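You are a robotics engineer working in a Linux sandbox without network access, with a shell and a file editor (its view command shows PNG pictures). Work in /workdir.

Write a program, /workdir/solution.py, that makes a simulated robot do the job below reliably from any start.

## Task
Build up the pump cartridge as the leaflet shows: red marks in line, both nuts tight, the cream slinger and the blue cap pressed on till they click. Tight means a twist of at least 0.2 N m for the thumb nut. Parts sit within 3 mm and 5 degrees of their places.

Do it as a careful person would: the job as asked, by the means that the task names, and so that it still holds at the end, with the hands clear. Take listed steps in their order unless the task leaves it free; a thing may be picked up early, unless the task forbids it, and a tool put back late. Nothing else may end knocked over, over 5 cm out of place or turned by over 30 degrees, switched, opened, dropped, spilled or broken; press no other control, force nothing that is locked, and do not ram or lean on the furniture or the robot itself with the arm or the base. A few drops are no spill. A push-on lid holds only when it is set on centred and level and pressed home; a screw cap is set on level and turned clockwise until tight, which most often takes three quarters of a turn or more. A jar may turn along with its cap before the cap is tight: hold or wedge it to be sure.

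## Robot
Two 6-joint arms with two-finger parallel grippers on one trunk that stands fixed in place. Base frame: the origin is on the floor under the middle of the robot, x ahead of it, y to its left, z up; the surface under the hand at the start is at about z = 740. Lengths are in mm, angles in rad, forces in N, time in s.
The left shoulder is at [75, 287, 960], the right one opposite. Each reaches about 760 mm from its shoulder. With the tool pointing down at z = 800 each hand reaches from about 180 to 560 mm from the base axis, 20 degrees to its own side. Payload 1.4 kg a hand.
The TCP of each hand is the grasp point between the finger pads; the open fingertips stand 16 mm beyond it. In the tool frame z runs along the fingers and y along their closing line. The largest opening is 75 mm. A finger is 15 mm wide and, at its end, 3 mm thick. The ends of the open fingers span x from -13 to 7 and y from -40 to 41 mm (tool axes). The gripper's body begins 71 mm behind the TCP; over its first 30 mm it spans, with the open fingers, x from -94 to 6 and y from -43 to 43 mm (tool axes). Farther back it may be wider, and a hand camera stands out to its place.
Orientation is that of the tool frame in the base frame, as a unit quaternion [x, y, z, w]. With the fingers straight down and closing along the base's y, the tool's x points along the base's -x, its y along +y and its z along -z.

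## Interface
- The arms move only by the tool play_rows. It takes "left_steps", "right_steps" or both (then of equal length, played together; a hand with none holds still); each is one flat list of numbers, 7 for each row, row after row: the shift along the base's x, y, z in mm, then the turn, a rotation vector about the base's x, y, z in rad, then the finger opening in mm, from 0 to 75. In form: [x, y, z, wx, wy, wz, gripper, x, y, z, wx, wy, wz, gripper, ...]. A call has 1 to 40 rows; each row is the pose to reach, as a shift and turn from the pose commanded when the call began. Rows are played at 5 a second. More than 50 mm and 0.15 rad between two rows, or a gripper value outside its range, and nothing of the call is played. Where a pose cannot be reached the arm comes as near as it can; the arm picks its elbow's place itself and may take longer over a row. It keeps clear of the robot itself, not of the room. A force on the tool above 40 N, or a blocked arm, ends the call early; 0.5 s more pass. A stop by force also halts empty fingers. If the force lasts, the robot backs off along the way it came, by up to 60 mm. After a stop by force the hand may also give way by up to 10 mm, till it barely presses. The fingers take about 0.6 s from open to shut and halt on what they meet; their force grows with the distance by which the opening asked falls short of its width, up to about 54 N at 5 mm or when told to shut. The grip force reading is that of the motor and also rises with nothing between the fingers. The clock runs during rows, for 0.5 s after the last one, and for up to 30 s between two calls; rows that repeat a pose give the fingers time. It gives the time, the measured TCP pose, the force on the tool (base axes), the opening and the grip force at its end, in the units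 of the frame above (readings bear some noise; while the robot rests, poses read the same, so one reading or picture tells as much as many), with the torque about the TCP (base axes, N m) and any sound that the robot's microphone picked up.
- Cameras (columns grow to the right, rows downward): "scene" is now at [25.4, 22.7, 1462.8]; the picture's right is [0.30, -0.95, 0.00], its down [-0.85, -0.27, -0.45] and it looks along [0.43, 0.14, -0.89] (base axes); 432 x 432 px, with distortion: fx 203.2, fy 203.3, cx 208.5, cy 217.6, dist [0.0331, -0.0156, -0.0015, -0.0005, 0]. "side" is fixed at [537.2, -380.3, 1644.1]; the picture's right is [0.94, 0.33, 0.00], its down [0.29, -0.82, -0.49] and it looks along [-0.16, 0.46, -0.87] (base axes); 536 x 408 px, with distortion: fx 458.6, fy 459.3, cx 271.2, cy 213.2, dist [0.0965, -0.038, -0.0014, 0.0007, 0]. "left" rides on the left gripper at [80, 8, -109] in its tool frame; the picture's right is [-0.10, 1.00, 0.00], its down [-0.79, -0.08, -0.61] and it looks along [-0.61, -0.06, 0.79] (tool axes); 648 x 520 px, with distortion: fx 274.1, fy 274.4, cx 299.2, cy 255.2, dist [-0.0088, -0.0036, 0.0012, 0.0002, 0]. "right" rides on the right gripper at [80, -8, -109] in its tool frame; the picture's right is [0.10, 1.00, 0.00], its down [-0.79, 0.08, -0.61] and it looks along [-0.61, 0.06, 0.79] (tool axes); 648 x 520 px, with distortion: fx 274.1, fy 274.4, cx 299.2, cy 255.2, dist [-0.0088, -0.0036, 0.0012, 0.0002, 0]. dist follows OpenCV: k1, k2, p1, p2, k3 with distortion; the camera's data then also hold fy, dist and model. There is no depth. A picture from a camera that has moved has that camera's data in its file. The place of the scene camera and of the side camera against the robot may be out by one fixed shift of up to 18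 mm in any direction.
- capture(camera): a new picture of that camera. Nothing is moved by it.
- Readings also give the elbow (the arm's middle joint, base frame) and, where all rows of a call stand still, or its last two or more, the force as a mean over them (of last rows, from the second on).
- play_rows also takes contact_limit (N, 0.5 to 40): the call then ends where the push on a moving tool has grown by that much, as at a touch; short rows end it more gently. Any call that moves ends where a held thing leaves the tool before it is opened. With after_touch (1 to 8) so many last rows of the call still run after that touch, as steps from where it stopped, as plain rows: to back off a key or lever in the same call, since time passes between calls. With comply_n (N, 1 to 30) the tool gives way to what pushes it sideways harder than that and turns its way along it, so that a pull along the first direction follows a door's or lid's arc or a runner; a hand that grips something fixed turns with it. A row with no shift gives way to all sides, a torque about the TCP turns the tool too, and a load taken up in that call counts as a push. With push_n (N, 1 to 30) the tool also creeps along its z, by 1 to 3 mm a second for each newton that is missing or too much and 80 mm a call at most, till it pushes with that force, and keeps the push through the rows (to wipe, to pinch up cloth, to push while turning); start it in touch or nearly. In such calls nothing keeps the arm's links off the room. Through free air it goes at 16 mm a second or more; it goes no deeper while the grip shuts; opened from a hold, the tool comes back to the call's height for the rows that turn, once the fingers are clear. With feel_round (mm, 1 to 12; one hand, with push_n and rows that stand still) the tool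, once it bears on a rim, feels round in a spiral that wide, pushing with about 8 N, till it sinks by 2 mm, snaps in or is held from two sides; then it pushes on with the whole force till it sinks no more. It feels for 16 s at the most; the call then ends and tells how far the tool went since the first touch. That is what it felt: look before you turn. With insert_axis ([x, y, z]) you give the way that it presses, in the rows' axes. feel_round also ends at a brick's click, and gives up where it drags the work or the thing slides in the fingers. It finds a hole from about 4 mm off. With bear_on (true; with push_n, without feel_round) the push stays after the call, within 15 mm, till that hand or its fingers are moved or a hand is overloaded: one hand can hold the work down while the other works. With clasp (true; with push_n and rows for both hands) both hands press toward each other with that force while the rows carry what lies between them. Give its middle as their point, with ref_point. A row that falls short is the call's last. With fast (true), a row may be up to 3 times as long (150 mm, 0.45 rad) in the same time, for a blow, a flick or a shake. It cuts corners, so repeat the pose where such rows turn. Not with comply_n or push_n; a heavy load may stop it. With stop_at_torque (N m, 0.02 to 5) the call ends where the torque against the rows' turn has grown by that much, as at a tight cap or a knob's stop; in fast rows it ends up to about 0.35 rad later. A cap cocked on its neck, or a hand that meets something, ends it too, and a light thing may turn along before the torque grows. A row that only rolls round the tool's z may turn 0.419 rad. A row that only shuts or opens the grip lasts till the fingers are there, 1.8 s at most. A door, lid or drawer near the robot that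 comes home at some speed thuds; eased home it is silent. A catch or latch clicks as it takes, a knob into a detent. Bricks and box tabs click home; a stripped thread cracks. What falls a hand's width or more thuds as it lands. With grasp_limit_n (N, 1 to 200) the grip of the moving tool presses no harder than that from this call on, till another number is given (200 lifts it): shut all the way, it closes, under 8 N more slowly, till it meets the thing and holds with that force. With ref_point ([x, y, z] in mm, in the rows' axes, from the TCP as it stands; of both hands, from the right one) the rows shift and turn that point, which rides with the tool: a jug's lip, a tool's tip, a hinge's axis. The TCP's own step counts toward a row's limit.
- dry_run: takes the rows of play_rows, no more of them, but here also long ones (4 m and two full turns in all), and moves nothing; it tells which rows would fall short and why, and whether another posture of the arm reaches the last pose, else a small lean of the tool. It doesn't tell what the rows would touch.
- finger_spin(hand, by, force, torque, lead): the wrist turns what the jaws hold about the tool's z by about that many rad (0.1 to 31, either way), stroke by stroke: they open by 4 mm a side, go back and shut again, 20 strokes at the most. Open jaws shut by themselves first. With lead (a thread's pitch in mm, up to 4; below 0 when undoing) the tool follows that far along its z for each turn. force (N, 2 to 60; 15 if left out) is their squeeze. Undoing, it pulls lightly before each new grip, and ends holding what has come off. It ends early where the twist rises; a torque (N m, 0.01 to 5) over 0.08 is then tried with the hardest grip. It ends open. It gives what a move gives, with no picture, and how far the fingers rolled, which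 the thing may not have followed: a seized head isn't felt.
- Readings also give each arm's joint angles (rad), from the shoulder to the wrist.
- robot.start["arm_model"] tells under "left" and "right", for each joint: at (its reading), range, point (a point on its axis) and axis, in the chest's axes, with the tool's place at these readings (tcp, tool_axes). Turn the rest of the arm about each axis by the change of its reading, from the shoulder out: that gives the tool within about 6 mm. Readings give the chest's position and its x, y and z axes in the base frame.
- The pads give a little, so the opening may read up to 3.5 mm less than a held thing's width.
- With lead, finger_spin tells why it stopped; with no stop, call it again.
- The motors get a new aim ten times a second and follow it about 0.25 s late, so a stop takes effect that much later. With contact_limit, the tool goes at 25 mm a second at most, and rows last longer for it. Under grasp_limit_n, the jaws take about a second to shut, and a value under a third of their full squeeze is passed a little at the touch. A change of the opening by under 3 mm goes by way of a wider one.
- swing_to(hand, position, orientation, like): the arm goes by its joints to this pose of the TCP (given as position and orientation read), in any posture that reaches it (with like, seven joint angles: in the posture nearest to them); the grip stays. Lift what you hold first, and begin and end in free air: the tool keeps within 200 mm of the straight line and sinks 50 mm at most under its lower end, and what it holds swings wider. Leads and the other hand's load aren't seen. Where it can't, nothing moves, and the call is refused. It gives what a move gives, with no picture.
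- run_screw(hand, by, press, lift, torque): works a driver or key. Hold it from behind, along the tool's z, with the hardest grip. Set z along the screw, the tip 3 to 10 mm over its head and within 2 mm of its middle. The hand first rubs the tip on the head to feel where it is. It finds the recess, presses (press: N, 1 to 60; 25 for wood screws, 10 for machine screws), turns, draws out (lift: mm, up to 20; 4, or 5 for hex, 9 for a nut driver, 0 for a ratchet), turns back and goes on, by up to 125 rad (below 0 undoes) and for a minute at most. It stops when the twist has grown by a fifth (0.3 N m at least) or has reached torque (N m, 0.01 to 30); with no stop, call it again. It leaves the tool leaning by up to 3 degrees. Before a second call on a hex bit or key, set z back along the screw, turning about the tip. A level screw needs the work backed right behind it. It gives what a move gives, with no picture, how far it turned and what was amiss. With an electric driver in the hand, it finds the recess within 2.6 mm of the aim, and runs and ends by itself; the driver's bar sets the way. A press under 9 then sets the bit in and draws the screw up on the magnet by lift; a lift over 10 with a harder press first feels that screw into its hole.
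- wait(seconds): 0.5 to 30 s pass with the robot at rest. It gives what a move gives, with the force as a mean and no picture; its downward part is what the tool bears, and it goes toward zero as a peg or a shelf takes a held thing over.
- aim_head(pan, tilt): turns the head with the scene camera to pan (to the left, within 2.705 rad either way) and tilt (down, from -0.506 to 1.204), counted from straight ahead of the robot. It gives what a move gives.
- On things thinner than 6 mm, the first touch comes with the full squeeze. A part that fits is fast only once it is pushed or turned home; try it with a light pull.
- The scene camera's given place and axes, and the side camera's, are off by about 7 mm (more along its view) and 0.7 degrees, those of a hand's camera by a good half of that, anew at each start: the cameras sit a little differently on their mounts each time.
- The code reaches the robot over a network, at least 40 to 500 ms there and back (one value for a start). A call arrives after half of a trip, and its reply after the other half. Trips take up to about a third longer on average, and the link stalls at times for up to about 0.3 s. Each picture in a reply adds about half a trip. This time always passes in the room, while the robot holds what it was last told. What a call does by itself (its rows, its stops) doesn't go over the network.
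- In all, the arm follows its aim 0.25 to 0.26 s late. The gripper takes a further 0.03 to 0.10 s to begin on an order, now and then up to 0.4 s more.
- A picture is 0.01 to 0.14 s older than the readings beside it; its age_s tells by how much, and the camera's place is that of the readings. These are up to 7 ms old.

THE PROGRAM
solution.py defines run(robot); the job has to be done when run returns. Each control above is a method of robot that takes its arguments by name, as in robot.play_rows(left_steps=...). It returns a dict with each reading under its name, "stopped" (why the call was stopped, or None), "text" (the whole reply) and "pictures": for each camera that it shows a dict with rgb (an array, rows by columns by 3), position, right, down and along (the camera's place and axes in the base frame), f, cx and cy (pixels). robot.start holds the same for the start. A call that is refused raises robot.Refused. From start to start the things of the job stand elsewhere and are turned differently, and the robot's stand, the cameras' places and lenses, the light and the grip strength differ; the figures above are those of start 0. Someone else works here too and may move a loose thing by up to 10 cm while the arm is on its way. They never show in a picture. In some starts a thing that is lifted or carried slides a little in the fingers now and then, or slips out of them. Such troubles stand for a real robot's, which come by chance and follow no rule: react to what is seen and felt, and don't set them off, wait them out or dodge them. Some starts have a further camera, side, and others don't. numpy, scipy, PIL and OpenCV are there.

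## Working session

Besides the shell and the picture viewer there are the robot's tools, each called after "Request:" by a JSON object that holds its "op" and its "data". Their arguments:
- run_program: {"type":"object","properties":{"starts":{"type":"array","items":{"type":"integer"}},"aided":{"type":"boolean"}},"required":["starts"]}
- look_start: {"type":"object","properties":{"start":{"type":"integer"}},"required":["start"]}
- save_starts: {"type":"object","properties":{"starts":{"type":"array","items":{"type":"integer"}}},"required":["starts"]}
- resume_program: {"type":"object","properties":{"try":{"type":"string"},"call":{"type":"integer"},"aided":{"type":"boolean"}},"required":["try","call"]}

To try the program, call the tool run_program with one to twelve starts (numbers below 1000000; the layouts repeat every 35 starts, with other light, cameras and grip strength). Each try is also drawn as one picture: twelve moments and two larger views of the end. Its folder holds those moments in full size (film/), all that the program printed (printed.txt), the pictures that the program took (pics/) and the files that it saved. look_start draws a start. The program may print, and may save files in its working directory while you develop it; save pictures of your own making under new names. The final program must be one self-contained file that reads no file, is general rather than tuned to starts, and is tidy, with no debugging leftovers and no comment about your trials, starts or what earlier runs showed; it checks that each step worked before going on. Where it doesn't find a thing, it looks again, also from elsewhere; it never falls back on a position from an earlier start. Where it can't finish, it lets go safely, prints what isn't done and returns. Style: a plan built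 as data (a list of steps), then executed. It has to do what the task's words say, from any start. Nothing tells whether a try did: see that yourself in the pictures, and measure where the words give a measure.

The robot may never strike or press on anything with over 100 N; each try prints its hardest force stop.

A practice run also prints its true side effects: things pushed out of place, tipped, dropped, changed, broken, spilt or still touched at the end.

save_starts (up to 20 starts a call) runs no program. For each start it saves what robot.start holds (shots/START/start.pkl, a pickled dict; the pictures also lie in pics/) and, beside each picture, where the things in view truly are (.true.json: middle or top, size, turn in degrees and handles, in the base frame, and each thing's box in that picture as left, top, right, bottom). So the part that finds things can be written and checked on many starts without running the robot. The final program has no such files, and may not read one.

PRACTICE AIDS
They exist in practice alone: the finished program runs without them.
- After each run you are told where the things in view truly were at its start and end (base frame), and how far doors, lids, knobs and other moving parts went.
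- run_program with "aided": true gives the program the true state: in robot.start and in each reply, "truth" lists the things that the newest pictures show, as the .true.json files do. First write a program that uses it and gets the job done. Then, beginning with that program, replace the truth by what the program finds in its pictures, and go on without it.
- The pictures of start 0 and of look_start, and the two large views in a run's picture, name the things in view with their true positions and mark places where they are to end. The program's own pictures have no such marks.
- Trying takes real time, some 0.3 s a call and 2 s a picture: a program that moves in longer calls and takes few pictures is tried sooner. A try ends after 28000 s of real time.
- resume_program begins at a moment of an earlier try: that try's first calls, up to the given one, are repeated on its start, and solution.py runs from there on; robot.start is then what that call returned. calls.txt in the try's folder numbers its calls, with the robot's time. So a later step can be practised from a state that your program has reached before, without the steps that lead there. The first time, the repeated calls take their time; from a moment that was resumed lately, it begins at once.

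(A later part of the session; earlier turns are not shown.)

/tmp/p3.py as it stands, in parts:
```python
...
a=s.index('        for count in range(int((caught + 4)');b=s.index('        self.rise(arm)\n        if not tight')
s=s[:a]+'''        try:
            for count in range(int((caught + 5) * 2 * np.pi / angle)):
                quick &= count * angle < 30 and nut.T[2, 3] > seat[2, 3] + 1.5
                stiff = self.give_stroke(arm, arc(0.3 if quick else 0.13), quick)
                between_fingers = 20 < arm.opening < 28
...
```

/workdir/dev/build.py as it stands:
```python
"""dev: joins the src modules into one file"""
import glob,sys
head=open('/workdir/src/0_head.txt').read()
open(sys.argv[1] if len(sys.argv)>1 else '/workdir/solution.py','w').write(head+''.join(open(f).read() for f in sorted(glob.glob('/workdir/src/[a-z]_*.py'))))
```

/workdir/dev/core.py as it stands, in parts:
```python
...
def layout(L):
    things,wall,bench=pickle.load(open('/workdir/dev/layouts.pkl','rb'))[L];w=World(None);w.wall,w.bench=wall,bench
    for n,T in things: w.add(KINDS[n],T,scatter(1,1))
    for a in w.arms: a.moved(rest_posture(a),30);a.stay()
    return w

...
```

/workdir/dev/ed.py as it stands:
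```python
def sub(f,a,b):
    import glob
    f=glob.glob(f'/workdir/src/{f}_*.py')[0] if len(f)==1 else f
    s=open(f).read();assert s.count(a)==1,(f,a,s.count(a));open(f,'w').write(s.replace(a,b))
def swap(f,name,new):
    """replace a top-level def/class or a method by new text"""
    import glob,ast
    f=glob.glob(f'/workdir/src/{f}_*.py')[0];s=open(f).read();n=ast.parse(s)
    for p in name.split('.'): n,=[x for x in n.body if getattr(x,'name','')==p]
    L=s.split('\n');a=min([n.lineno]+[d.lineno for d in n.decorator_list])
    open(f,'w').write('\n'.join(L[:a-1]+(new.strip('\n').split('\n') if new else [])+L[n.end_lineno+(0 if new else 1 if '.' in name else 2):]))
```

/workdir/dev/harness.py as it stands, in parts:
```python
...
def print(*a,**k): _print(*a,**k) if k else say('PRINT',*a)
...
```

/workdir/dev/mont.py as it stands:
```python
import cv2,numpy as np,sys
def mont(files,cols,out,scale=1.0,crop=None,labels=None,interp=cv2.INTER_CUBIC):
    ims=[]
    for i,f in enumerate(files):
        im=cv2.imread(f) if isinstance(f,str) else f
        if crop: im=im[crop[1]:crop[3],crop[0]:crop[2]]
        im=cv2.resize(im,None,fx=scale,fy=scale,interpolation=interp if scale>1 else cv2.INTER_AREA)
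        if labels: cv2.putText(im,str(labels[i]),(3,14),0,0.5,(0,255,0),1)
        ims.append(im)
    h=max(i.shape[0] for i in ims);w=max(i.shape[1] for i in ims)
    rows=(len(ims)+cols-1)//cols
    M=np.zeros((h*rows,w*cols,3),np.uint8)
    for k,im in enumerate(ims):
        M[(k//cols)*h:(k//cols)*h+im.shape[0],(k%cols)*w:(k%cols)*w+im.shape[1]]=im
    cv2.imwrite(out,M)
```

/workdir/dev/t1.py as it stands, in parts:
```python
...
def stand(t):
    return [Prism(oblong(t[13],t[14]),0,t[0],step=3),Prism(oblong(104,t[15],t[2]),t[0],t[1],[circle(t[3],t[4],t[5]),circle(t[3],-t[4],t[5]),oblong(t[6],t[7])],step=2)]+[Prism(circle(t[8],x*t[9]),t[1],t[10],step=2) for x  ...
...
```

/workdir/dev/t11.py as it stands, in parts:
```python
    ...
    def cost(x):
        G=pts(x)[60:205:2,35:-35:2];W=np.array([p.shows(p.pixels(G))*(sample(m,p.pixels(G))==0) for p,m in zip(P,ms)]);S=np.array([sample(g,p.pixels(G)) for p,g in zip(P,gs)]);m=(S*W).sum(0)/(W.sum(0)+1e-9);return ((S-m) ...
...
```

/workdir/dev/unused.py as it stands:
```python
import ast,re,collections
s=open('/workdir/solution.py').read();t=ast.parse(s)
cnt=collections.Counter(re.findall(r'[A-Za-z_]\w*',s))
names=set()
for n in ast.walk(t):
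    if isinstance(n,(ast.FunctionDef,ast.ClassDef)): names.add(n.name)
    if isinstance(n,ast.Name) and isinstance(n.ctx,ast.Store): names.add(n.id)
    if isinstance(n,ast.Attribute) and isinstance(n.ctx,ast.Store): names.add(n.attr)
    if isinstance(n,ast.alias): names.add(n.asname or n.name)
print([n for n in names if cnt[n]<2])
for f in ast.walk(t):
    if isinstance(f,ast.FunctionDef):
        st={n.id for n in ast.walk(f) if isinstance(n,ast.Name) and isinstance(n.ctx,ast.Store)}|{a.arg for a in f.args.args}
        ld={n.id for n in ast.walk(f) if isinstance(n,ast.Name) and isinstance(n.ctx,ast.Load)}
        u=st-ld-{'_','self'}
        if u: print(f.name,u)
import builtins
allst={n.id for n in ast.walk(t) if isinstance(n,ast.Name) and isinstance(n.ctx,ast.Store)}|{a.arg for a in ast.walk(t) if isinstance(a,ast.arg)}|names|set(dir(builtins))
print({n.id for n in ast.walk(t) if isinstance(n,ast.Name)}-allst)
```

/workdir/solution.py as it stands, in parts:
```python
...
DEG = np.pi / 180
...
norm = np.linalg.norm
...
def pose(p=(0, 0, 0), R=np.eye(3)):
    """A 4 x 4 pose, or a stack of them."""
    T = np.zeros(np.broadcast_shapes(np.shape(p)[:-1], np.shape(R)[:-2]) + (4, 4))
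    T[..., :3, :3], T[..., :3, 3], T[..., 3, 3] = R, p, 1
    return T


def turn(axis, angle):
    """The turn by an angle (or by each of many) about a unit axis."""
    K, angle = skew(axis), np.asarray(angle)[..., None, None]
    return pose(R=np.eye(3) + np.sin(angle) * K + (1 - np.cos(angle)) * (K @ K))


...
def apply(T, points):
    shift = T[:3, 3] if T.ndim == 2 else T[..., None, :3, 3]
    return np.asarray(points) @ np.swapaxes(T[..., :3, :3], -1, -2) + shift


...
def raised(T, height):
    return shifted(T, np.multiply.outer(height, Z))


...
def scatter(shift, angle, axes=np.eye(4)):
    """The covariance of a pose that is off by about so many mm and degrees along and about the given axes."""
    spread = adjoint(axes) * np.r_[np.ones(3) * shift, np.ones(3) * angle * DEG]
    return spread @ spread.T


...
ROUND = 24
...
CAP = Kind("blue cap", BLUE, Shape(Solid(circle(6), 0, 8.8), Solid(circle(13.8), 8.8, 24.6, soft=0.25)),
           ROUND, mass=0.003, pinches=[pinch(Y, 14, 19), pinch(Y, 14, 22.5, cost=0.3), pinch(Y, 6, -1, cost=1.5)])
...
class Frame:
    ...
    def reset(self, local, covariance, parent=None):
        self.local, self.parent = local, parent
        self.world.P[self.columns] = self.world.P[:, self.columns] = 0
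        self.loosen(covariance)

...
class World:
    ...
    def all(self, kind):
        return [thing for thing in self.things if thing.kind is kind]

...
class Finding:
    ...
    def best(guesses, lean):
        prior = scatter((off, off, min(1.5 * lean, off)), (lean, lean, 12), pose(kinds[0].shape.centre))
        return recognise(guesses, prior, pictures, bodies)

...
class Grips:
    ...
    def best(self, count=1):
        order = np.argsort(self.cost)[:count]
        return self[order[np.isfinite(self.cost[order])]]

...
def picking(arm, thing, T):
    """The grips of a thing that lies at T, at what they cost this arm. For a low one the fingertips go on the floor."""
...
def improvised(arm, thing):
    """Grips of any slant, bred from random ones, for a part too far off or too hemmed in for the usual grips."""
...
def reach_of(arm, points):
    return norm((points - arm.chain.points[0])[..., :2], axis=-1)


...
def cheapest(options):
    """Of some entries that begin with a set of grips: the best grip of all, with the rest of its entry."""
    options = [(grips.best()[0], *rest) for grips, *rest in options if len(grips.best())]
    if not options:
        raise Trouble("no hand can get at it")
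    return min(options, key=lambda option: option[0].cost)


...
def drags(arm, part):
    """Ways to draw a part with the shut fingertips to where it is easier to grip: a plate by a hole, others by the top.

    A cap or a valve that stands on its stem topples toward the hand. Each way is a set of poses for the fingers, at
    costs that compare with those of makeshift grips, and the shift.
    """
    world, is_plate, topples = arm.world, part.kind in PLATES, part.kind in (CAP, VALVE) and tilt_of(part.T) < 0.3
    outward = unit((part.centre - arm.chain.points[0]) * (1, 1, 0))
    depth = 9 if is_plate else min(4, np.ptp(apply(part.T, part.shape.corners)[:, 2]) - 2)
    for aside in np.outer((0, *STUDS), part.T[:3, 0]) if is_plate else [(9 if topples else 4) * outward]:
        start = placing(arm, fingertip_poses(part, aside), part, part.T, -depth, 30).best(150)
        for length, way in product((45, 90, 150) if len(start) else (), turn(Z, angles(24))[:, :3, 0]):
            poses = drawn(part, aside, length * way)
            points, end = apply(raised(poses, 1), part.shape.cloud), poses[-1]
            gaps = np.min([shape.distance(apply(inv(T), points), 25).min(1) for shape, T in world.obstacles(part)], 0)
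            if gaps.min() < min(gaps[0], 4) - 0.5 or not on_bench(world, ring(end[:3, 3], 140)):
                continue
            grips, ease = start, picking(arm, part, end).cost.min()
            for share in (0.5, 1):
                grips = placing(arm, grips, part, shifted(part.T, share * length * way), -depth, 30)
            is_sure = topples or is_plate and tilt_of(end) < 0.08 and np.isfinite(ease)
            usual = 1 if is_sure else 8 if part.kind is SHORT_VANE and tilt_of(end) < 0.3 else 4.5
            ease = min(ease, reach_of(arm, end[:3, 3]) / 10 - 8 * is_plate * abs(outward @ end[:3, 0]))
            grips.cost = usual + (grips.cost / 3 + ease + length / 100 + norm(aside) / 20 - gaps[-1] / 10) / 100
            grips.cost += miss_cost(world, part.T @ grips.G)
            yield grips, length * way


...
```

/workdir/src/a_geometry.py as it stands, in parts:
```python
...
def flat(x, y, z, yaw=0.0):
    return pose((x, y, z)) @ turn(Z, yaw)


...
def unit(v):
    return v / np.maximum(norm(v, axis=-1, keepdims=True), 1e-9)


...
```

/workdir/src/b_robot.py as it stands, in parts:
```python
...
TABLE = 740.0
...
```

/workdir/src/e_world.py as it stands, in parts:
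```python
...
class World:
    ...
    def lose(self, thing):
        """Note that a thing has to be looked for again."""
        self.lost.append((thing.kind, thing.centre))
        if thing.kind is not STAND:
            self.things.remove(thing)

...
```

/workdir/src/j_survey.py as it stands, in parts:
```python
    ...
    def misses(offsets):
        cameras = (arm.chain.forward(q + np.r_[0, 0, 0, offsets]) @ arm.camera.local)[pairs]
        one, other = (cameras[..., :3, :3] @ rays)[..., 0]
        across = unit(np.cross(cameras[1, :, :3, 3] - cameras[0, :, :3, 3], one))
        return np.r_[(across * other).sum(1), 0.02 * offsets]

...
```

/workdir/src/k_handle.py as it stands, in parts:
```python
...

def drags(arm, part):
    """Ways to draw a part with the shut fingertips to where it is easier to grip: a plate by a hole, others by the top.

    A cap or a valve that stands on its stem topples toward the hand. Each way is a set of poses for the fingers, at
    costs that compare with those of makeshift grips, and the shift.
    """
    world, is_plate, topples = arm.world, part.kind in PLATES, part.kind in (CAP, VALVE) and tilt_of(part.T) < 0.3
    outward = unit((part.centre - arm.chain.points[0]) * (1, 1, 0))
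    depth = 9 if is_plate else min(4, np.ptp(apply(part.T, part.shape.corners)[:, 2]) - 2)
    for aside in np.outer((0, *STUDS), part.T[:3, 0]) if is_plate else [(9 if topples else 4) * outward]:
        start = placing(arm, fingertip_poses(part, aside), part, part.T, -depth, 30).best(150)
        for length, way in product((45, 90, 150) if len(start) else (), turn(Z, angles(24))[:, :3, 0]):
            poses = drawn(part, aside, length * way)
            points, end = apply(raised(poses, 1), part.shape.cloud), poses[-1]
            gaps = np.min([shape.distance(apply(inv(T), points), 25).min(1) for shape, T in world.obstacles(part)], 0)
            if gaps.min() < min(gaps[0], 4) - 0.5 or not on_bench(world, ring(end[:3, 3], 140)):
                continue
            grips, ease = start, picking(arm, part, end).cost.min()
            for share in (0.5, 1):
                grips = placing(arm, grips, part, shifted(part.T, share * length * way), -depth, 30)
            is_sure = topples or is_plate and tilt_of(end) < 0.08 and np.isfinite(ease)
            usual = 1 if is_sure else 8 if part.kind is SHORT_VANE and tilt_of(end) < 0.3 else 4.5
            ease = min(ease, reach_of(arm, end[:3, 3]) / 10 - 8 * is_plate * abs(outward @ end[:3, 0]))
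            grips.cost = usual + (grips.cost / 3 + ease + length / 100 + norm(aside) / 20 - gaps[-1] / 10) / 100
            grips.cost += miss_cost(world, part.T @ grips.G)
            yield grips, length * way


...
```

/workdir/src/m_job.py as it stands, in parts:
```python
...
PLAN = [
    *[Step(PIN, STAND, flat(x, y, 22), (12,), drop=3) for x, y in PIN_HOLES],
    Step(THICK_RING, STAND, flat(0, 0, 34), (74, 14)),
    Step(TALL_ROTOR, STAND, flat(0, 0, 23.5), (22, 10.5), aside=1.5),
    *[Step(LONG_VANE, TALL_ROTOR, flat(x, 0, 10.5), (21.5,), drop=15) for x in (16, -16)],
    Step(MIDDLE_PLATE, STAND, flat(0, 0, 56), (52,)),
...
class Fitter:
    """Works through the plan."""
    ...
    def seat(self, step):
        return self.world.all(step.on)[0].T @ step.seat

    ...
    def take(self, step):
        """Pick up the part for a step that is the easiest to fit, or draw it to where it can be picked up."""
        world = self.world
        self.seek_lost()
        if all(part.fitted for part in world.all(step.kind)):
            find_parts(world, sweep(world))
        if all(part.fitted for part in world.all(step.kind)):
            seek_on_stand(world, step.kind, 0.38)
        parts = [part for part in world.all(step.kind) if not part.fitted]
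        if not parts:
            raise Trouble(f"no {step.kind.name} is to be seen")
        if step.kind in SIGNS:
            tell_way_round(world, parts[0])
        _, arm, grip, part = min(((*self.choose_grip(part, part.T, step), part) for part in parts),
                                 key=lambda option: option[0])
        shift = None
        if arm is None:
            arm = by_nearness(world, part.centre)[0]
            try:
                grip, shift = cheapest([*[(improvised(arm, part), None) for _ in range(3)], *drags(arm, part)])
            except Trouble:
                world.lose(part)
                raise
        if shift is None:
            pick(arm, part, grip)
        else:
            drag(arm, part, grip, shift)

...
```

View /workdir/v/b.png

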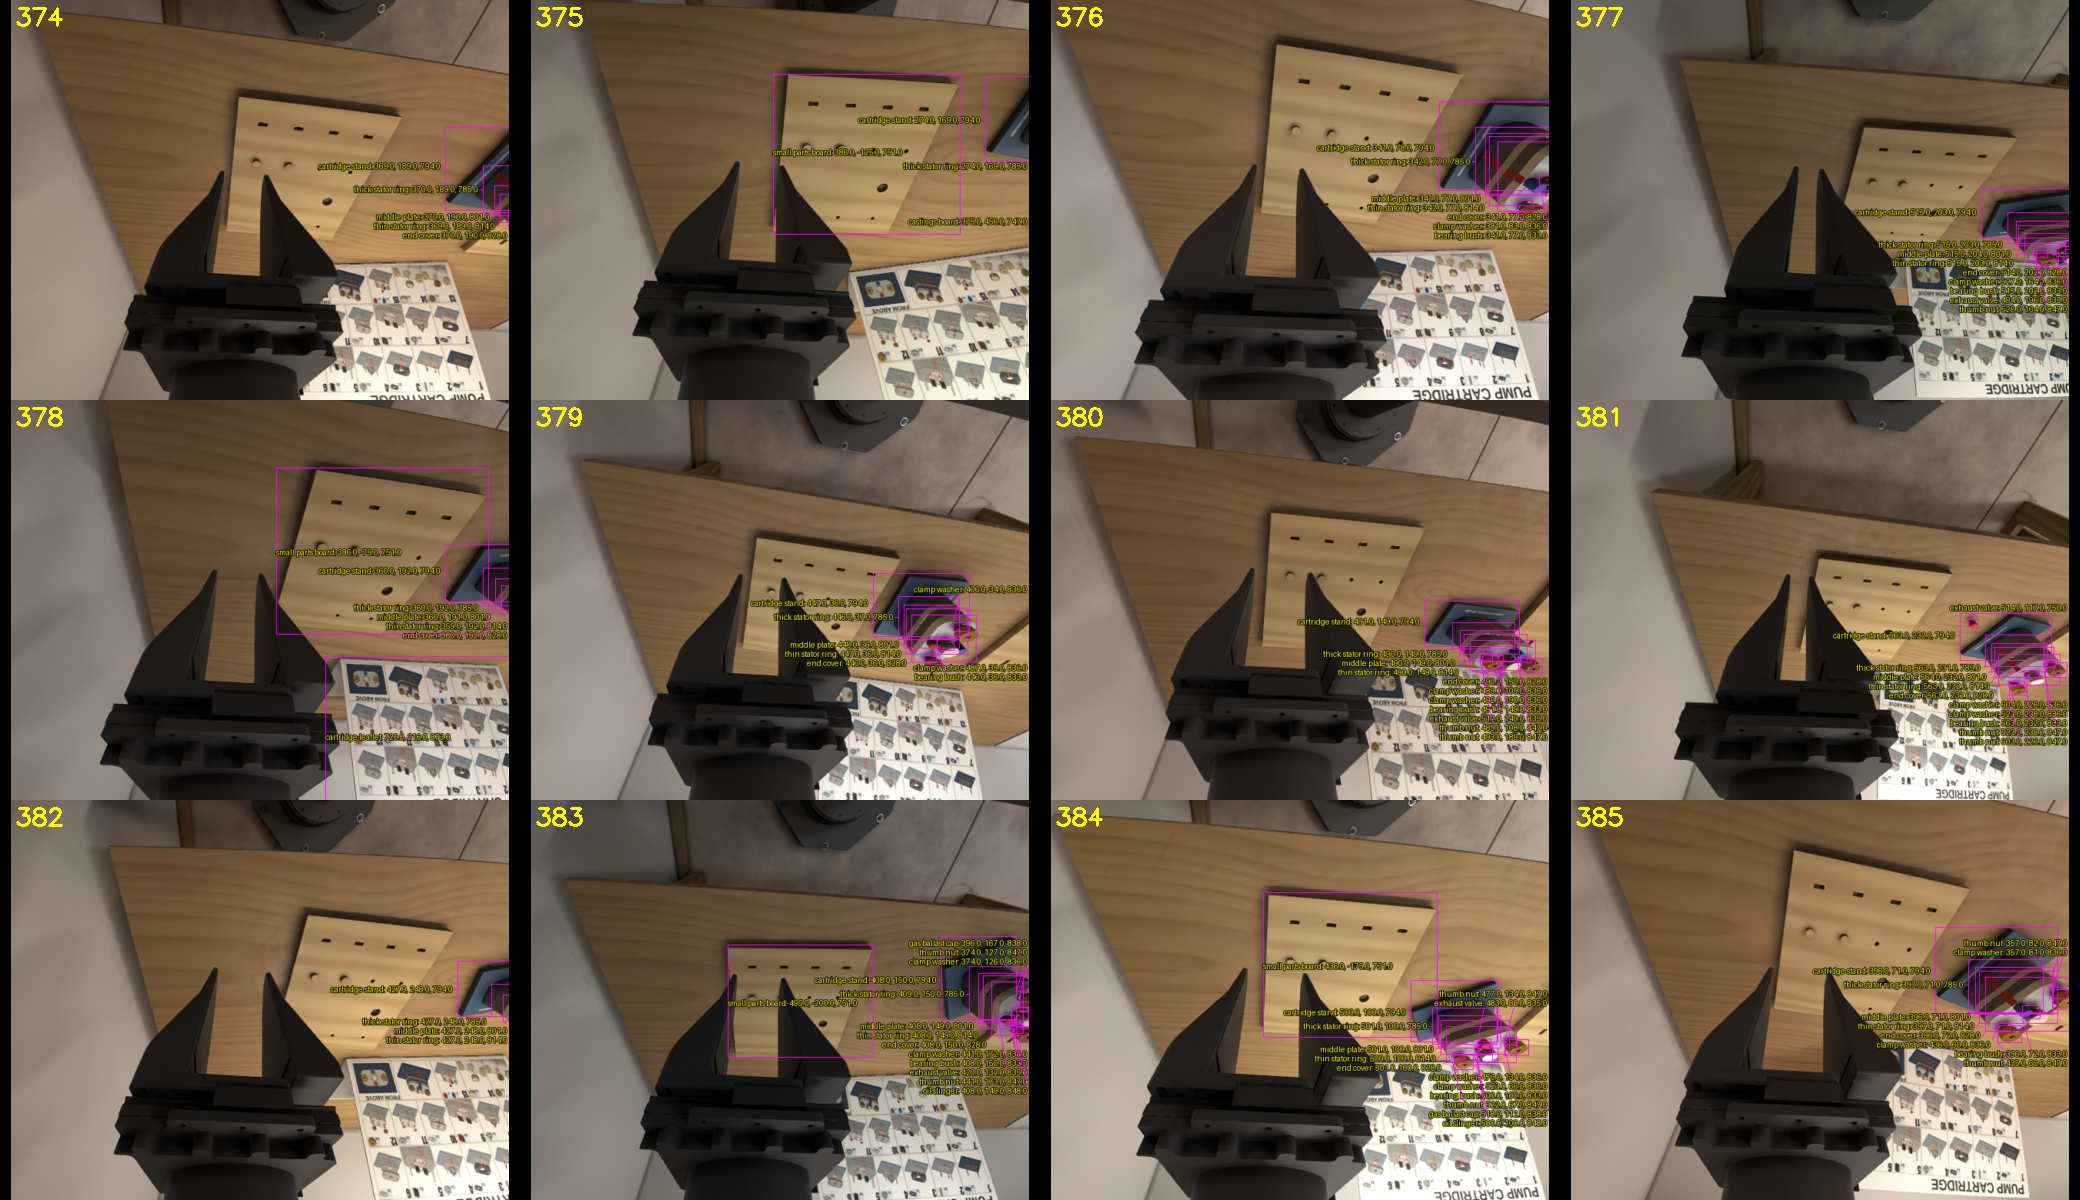

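```bash
cd /workdir/dev; cat > e94.py <<'EOF'
from ed import *
sub('k','''    A cap or a valve that stands on its stem topples toward the hand. Each way is a set of poses for the fingers, at
    costs that compare with those of makeshift grips, and the shift.
''','''    A cap or a valve that stands on its stem topples toward the hand, and a round part that lies crosswise rolls to it.
    Each way is a set of poses for the fingers, at costs that compare with those of makeshift grips, and the shift.
''')
sub('k','''    depth = 9 if is_plate''','''    axis, is_far = part.T[:3, 2], reach_of(arm, part.centre) > 640
    rolls = is_far and part.kind.alike == ROUND and max(abs(axis @ Z), abs(axis @ outward)) < 0.6
    depth = 9 if is_plate''')
sub('k','is_sure = topples or is_plate','is_sure = topples or rolls or is_plate')
EOF
python e94.py; cat > t89.py <<'EOF'
from core import *
w=layout(31);c=w.all(CAP)[0];arm=w.right
yaw=float(sys.argv[1])
T=pose((730,-85,747))@turn(Z,yaw*DEG)@turn(Y,90*DEG)@pose(-CAP.shape.centre)
T=raised(T,740-apply(T,CAP.shape.corners)[:,2].min())
c.reset(T,scatter(1,1));print(yaw,c.centre,reach_of(arm,c.centre),'regular',picking(arm,c,c.T).cost.min())
g=improvised(arm,c).best();print(yaw,'improvised',g.cost,g.opening,(c.T@g.G)[:,:3,1])
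g,s=cheapest(list(drags(arm,c)));print(yaw,'drag',g.cost,s,(c.T@g.G)[:3].round(2))
EOF
(timeout 90 python t89.py 95 & timeout 90 python t89.py 180; wait); cd ..; python dev/build.py /tmp/solution_49.py; awk 'length>120' /tmp/solution_49.py; diff /tmp/solution_49.py solution.py
```

```text
180.0 [730.  -85.  746.9] 703.6511919978534 regular 3.8427364026657633
180.0 improvised [] [] []
180.0 drag 4.529341662928541 [-11.65 -43.47   0.  ] [[ -0.     0.74   0.67 724.67]
 [  1.     0.    -0.   -84.58]
 [ -0.     0.67  -0.74 767.1 ]]
95.0 [730.  -85.  746.9] 703.6511919978534 regular 3.3465051949177793
95.0 improvised [] [] []
95.0 drag 1.03677388708024 [-11.65 -43.47   0.  ] [[ -0.     0.74   0.67 724.67]
 [  1.     0.    -0.   -84.58]
 [ -0.     0.67  -0.74 767.1 ]]
2469,2470c2469,2470
<     A cap or a valve that stands on its stem topples toward the hand, and a round part that lies crosswise rolls to it.
<     Each way is a set of poses for the fingers, at costs that compare with those of makeshift grips, and the shift.
---
>     A cap or a valve that stands on its stem topples toward the hand. Each way is a set of poses for the fingers, at
>     costs that compare with those of makeshift grips, and the shift.
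2474,2475d2473
<     axis, is_far = part.T[:3, 2], reach_of(arm, part.centre) > 640
<     rolls = is_far and part.kind.alike == ROUND and max(abs(axis @ Z), abs(axis @ outward)) < 0.6
2488c2486
<             is_sure = topples or rolls or is_plate and tilt_of(end) < 0.08 and np.isfinite(ease)
---
>             is_sure = topples or is_plate and tilt_of(end) < 0.08 and np.isfinite(ease)
```

```bash
cd /workdir/dev; cat > e95.py <<'EOF'
from ed import *
sub('k','''    axis, is_far = part.T[:3, 2], reach_of(arm, part.centre) > 640
    rolls = is_far and part.kind.alike == ROUND and max(abs(axis @ Z), abs(axis @ outward)) < 0.6
''','')
sub('k','is_sure = topples or rolls or is_plate','is_sure = topples or may_roll_away(arm, part) or is_plate')
sub('k','''def drags(arm, part):
''','''def may_roll_away(arm, part):
    """Whether a round part lies crosswise and so far off that a touch could roll it out of reach."""
    axis, outward = part.T[:3, 2], unit((part.centre - arm.chain.points[0]) * (1, 1, 0))
    is_crosswise = max(abs(axis @ Z), abs(axis @ outward)) < 0.6
    return part.kind.alike == ROUND and is_crosswise and reach_of(arm, part.centre) > 660


def drags(arm, part):
''')
sub('m','''                world.lose(part)
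                raise
        if shift is None:''','''                world.lose(part)
                raise
        elif may_roll_away(arm, part):
            grip, shift = cheapest([(grip[None], None), *drags(arm, part)])
        if shift is None:''')
EOF
python e95.py; cat > t90.py <<'EOF'
from core import *
import core
w=layout(31);c=w.all(CAP)[0];arm=w.right
f=Fitter.__new__(Fitter);f.world,f.wishes,f.placed=w,{},{}
w.stand.reset(flat(563,232,TABLE,-9*DEG),scatter(1,1))
for s in PLAN[:-2]:
    t=[t for t in w.all(s.kind) if not t.fitted][0];t.reset(f.seat(s),scatter(1,1));t.fitted=True
yaw=float(sys.argv[1])
T=pose((730,-85,747))@turn(Z,yaw*DEG)@turn(Y,90*DEG)@pose(-CAP.shape.centre)
c.reset(raised(T,740-apply(T,CAP.shape.corners)[:,2].min()),scatter(1,1))
core.pick=lambda a,p,g:print(yaw,'pick',a.name,g.cost,g.opening,(p.T@g.G)[:3,1])
core.drag=lambda a,p,g,s:(print(yaw,'drag',a.name,g.cost,s),w.misses.append(p.T@g.G))
for _ in range(1 if yaw==180 else 4): f.take(PLAN[-2])
EOF
(timeout 100 python t90.py 95 & timeout 100 python t90.py 180; wait); cd ..; python dev/build.py /tmp/solution_49.py; awk 'length>120' /tmp/solution_49.py
```

```text
180.0 pick right 4.03890831462293 21.0 [0.   0.87 0.5 ]
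95.0 drag right 1.03677388708024 [-11.65 -43.47   0.  ]
95.0 drag right 1.037546882732244 [-11.65  43.47   0.  ]
95.0 drag right 1.0414306491606788 [-11.65  43.47   0.  ]
95.0 drag right 1.0432425792368945 [-11.65 -43.47   0.  ]
```

```bash
cd /workdir/dev; cat > e96.py <<'EOF'
from ed import *
sub('k','''    depth = 9 if is_plate''','''    rolls = may_roll_away(arm, part)
    depth = 9 if is_plate''')
sub('k','is_sure = topples or may_roll_away(arm, part) or is_plate','is_sure = topples or rolls or is_plate')
sub('k','grips, ease = start, picking(arm, part, end).cost.min()','grips, ease = start, np.inf if rolls else picking(arm, part, end).cost.min()')
swap('k','may_roll_away','''
def may_roll_away(arm, part):
    """Whether a round part lies crosswise, so far off that a touch may roll it out of reach, and has not proved still."""
    axis, outward = part.T[:3, 2], unit((part.centre - arm.chain.points[0]) * (1, 1, 0))
    is_crosswise = max(abs(axis @ Z), abs(axis @ outward)) < 0.6
    touches = sum(norm(T[:3, 3] - part.centre) < 40 for T in arm.world.misses)
    return part.kind.alike == ROUND and is_crosswise and reach_of(arm, part.centre) > 660 and touches < 3
''')
sub('k','Whether a round part lies crosswise, so far off that a touch may roll it out of reach, and has not proved still.','Whether a round part lies crosswise, hardly touched as yet, and so far off that it may roll out of reach.')
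EOF
python e96.py; (timeout 100 python t90.py 95 & timeout 100 python t90.py 180; wait); cd ..; python dev/build.py; awk 'length>120' solution.py; python dev/unused.py; python -c "import solution"; diff dev/solution_47.py solution.py; cp solution.py dev/solution_49.py
```

```text
180.0 pick right 4.03890831462293 21.0 [0.   0.87 0.5 ]
95.0 drag right 1.6673304005824714 [-23.29 -86.93   0.  ]
95.0 drag right 1.6675516059352864 [-23.29 -86.93   0.  ]
95.0 drag right 1.6715977218450702 [-23.29 -86.93   0.  ]
95.0 pick right 5.358084110852086 13.0 [-0.7  -0.06 -0.71]
['__lt__', '__getitem__', '__len__']
{'stop', 'trouble'}
2465a2466,2473
> def may_roll_away(arm, part):
>     """Whether a round part lies crosswise, hardly touched as yet, and so far off that it may roll out of reach."""
>     axis, outward = part.T[:3, 2], unit((part.centre - arm.chain.points[0]) * (1, 1, 0))
>     is_crosswise = max(abs(axis @ Z), abs(axis @ outward)) < 0.6
>     touches = sum(norm(T[:3, 3] - part.centre) < 40 for T in arm.world.misses)
>     return part.kind.alike == ROUND and is_crosswise and reach_of(arm, part.centre) > 660 and touches < 3
> 
> 
2469,2470c2477,2478
<     A cap or a valve that stands on its stem topples toward the hand. Each way is a set of poses for the fingers, at
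<     costs that compare with those of makeshift grips, and the shift.
---
>     A cap or a valve that stands on its stem topples toward the hand, and a round part that lies crosswise rolls to it.
>     Each way is a set of poses for the fingers, at costs that compare with those of makeshift grips, and the shift.
2473a2482
>     rolls = may_roll_away(arm, part)
2483c2492
<             grips, ease = start, picking(arm, part, end).cost.min()
---
>             grips, ease = start, np.inf if rolls else picking(arm, part, end).cost.min()
2486c2495
<             is_sure = topples or is_plate and tilt_of(end) < 0.08 and np.isfinite(ease)
---
>             is_sure = topples or rolls or is_plate and tilt_of(end) < 0.08 and np.isfinite(ease)
2658a2668,2669
>         elif may_roll_away(arm, part):
>             grip, shift = cheapest([(grip[None], None), *drags(arm, part)])
```

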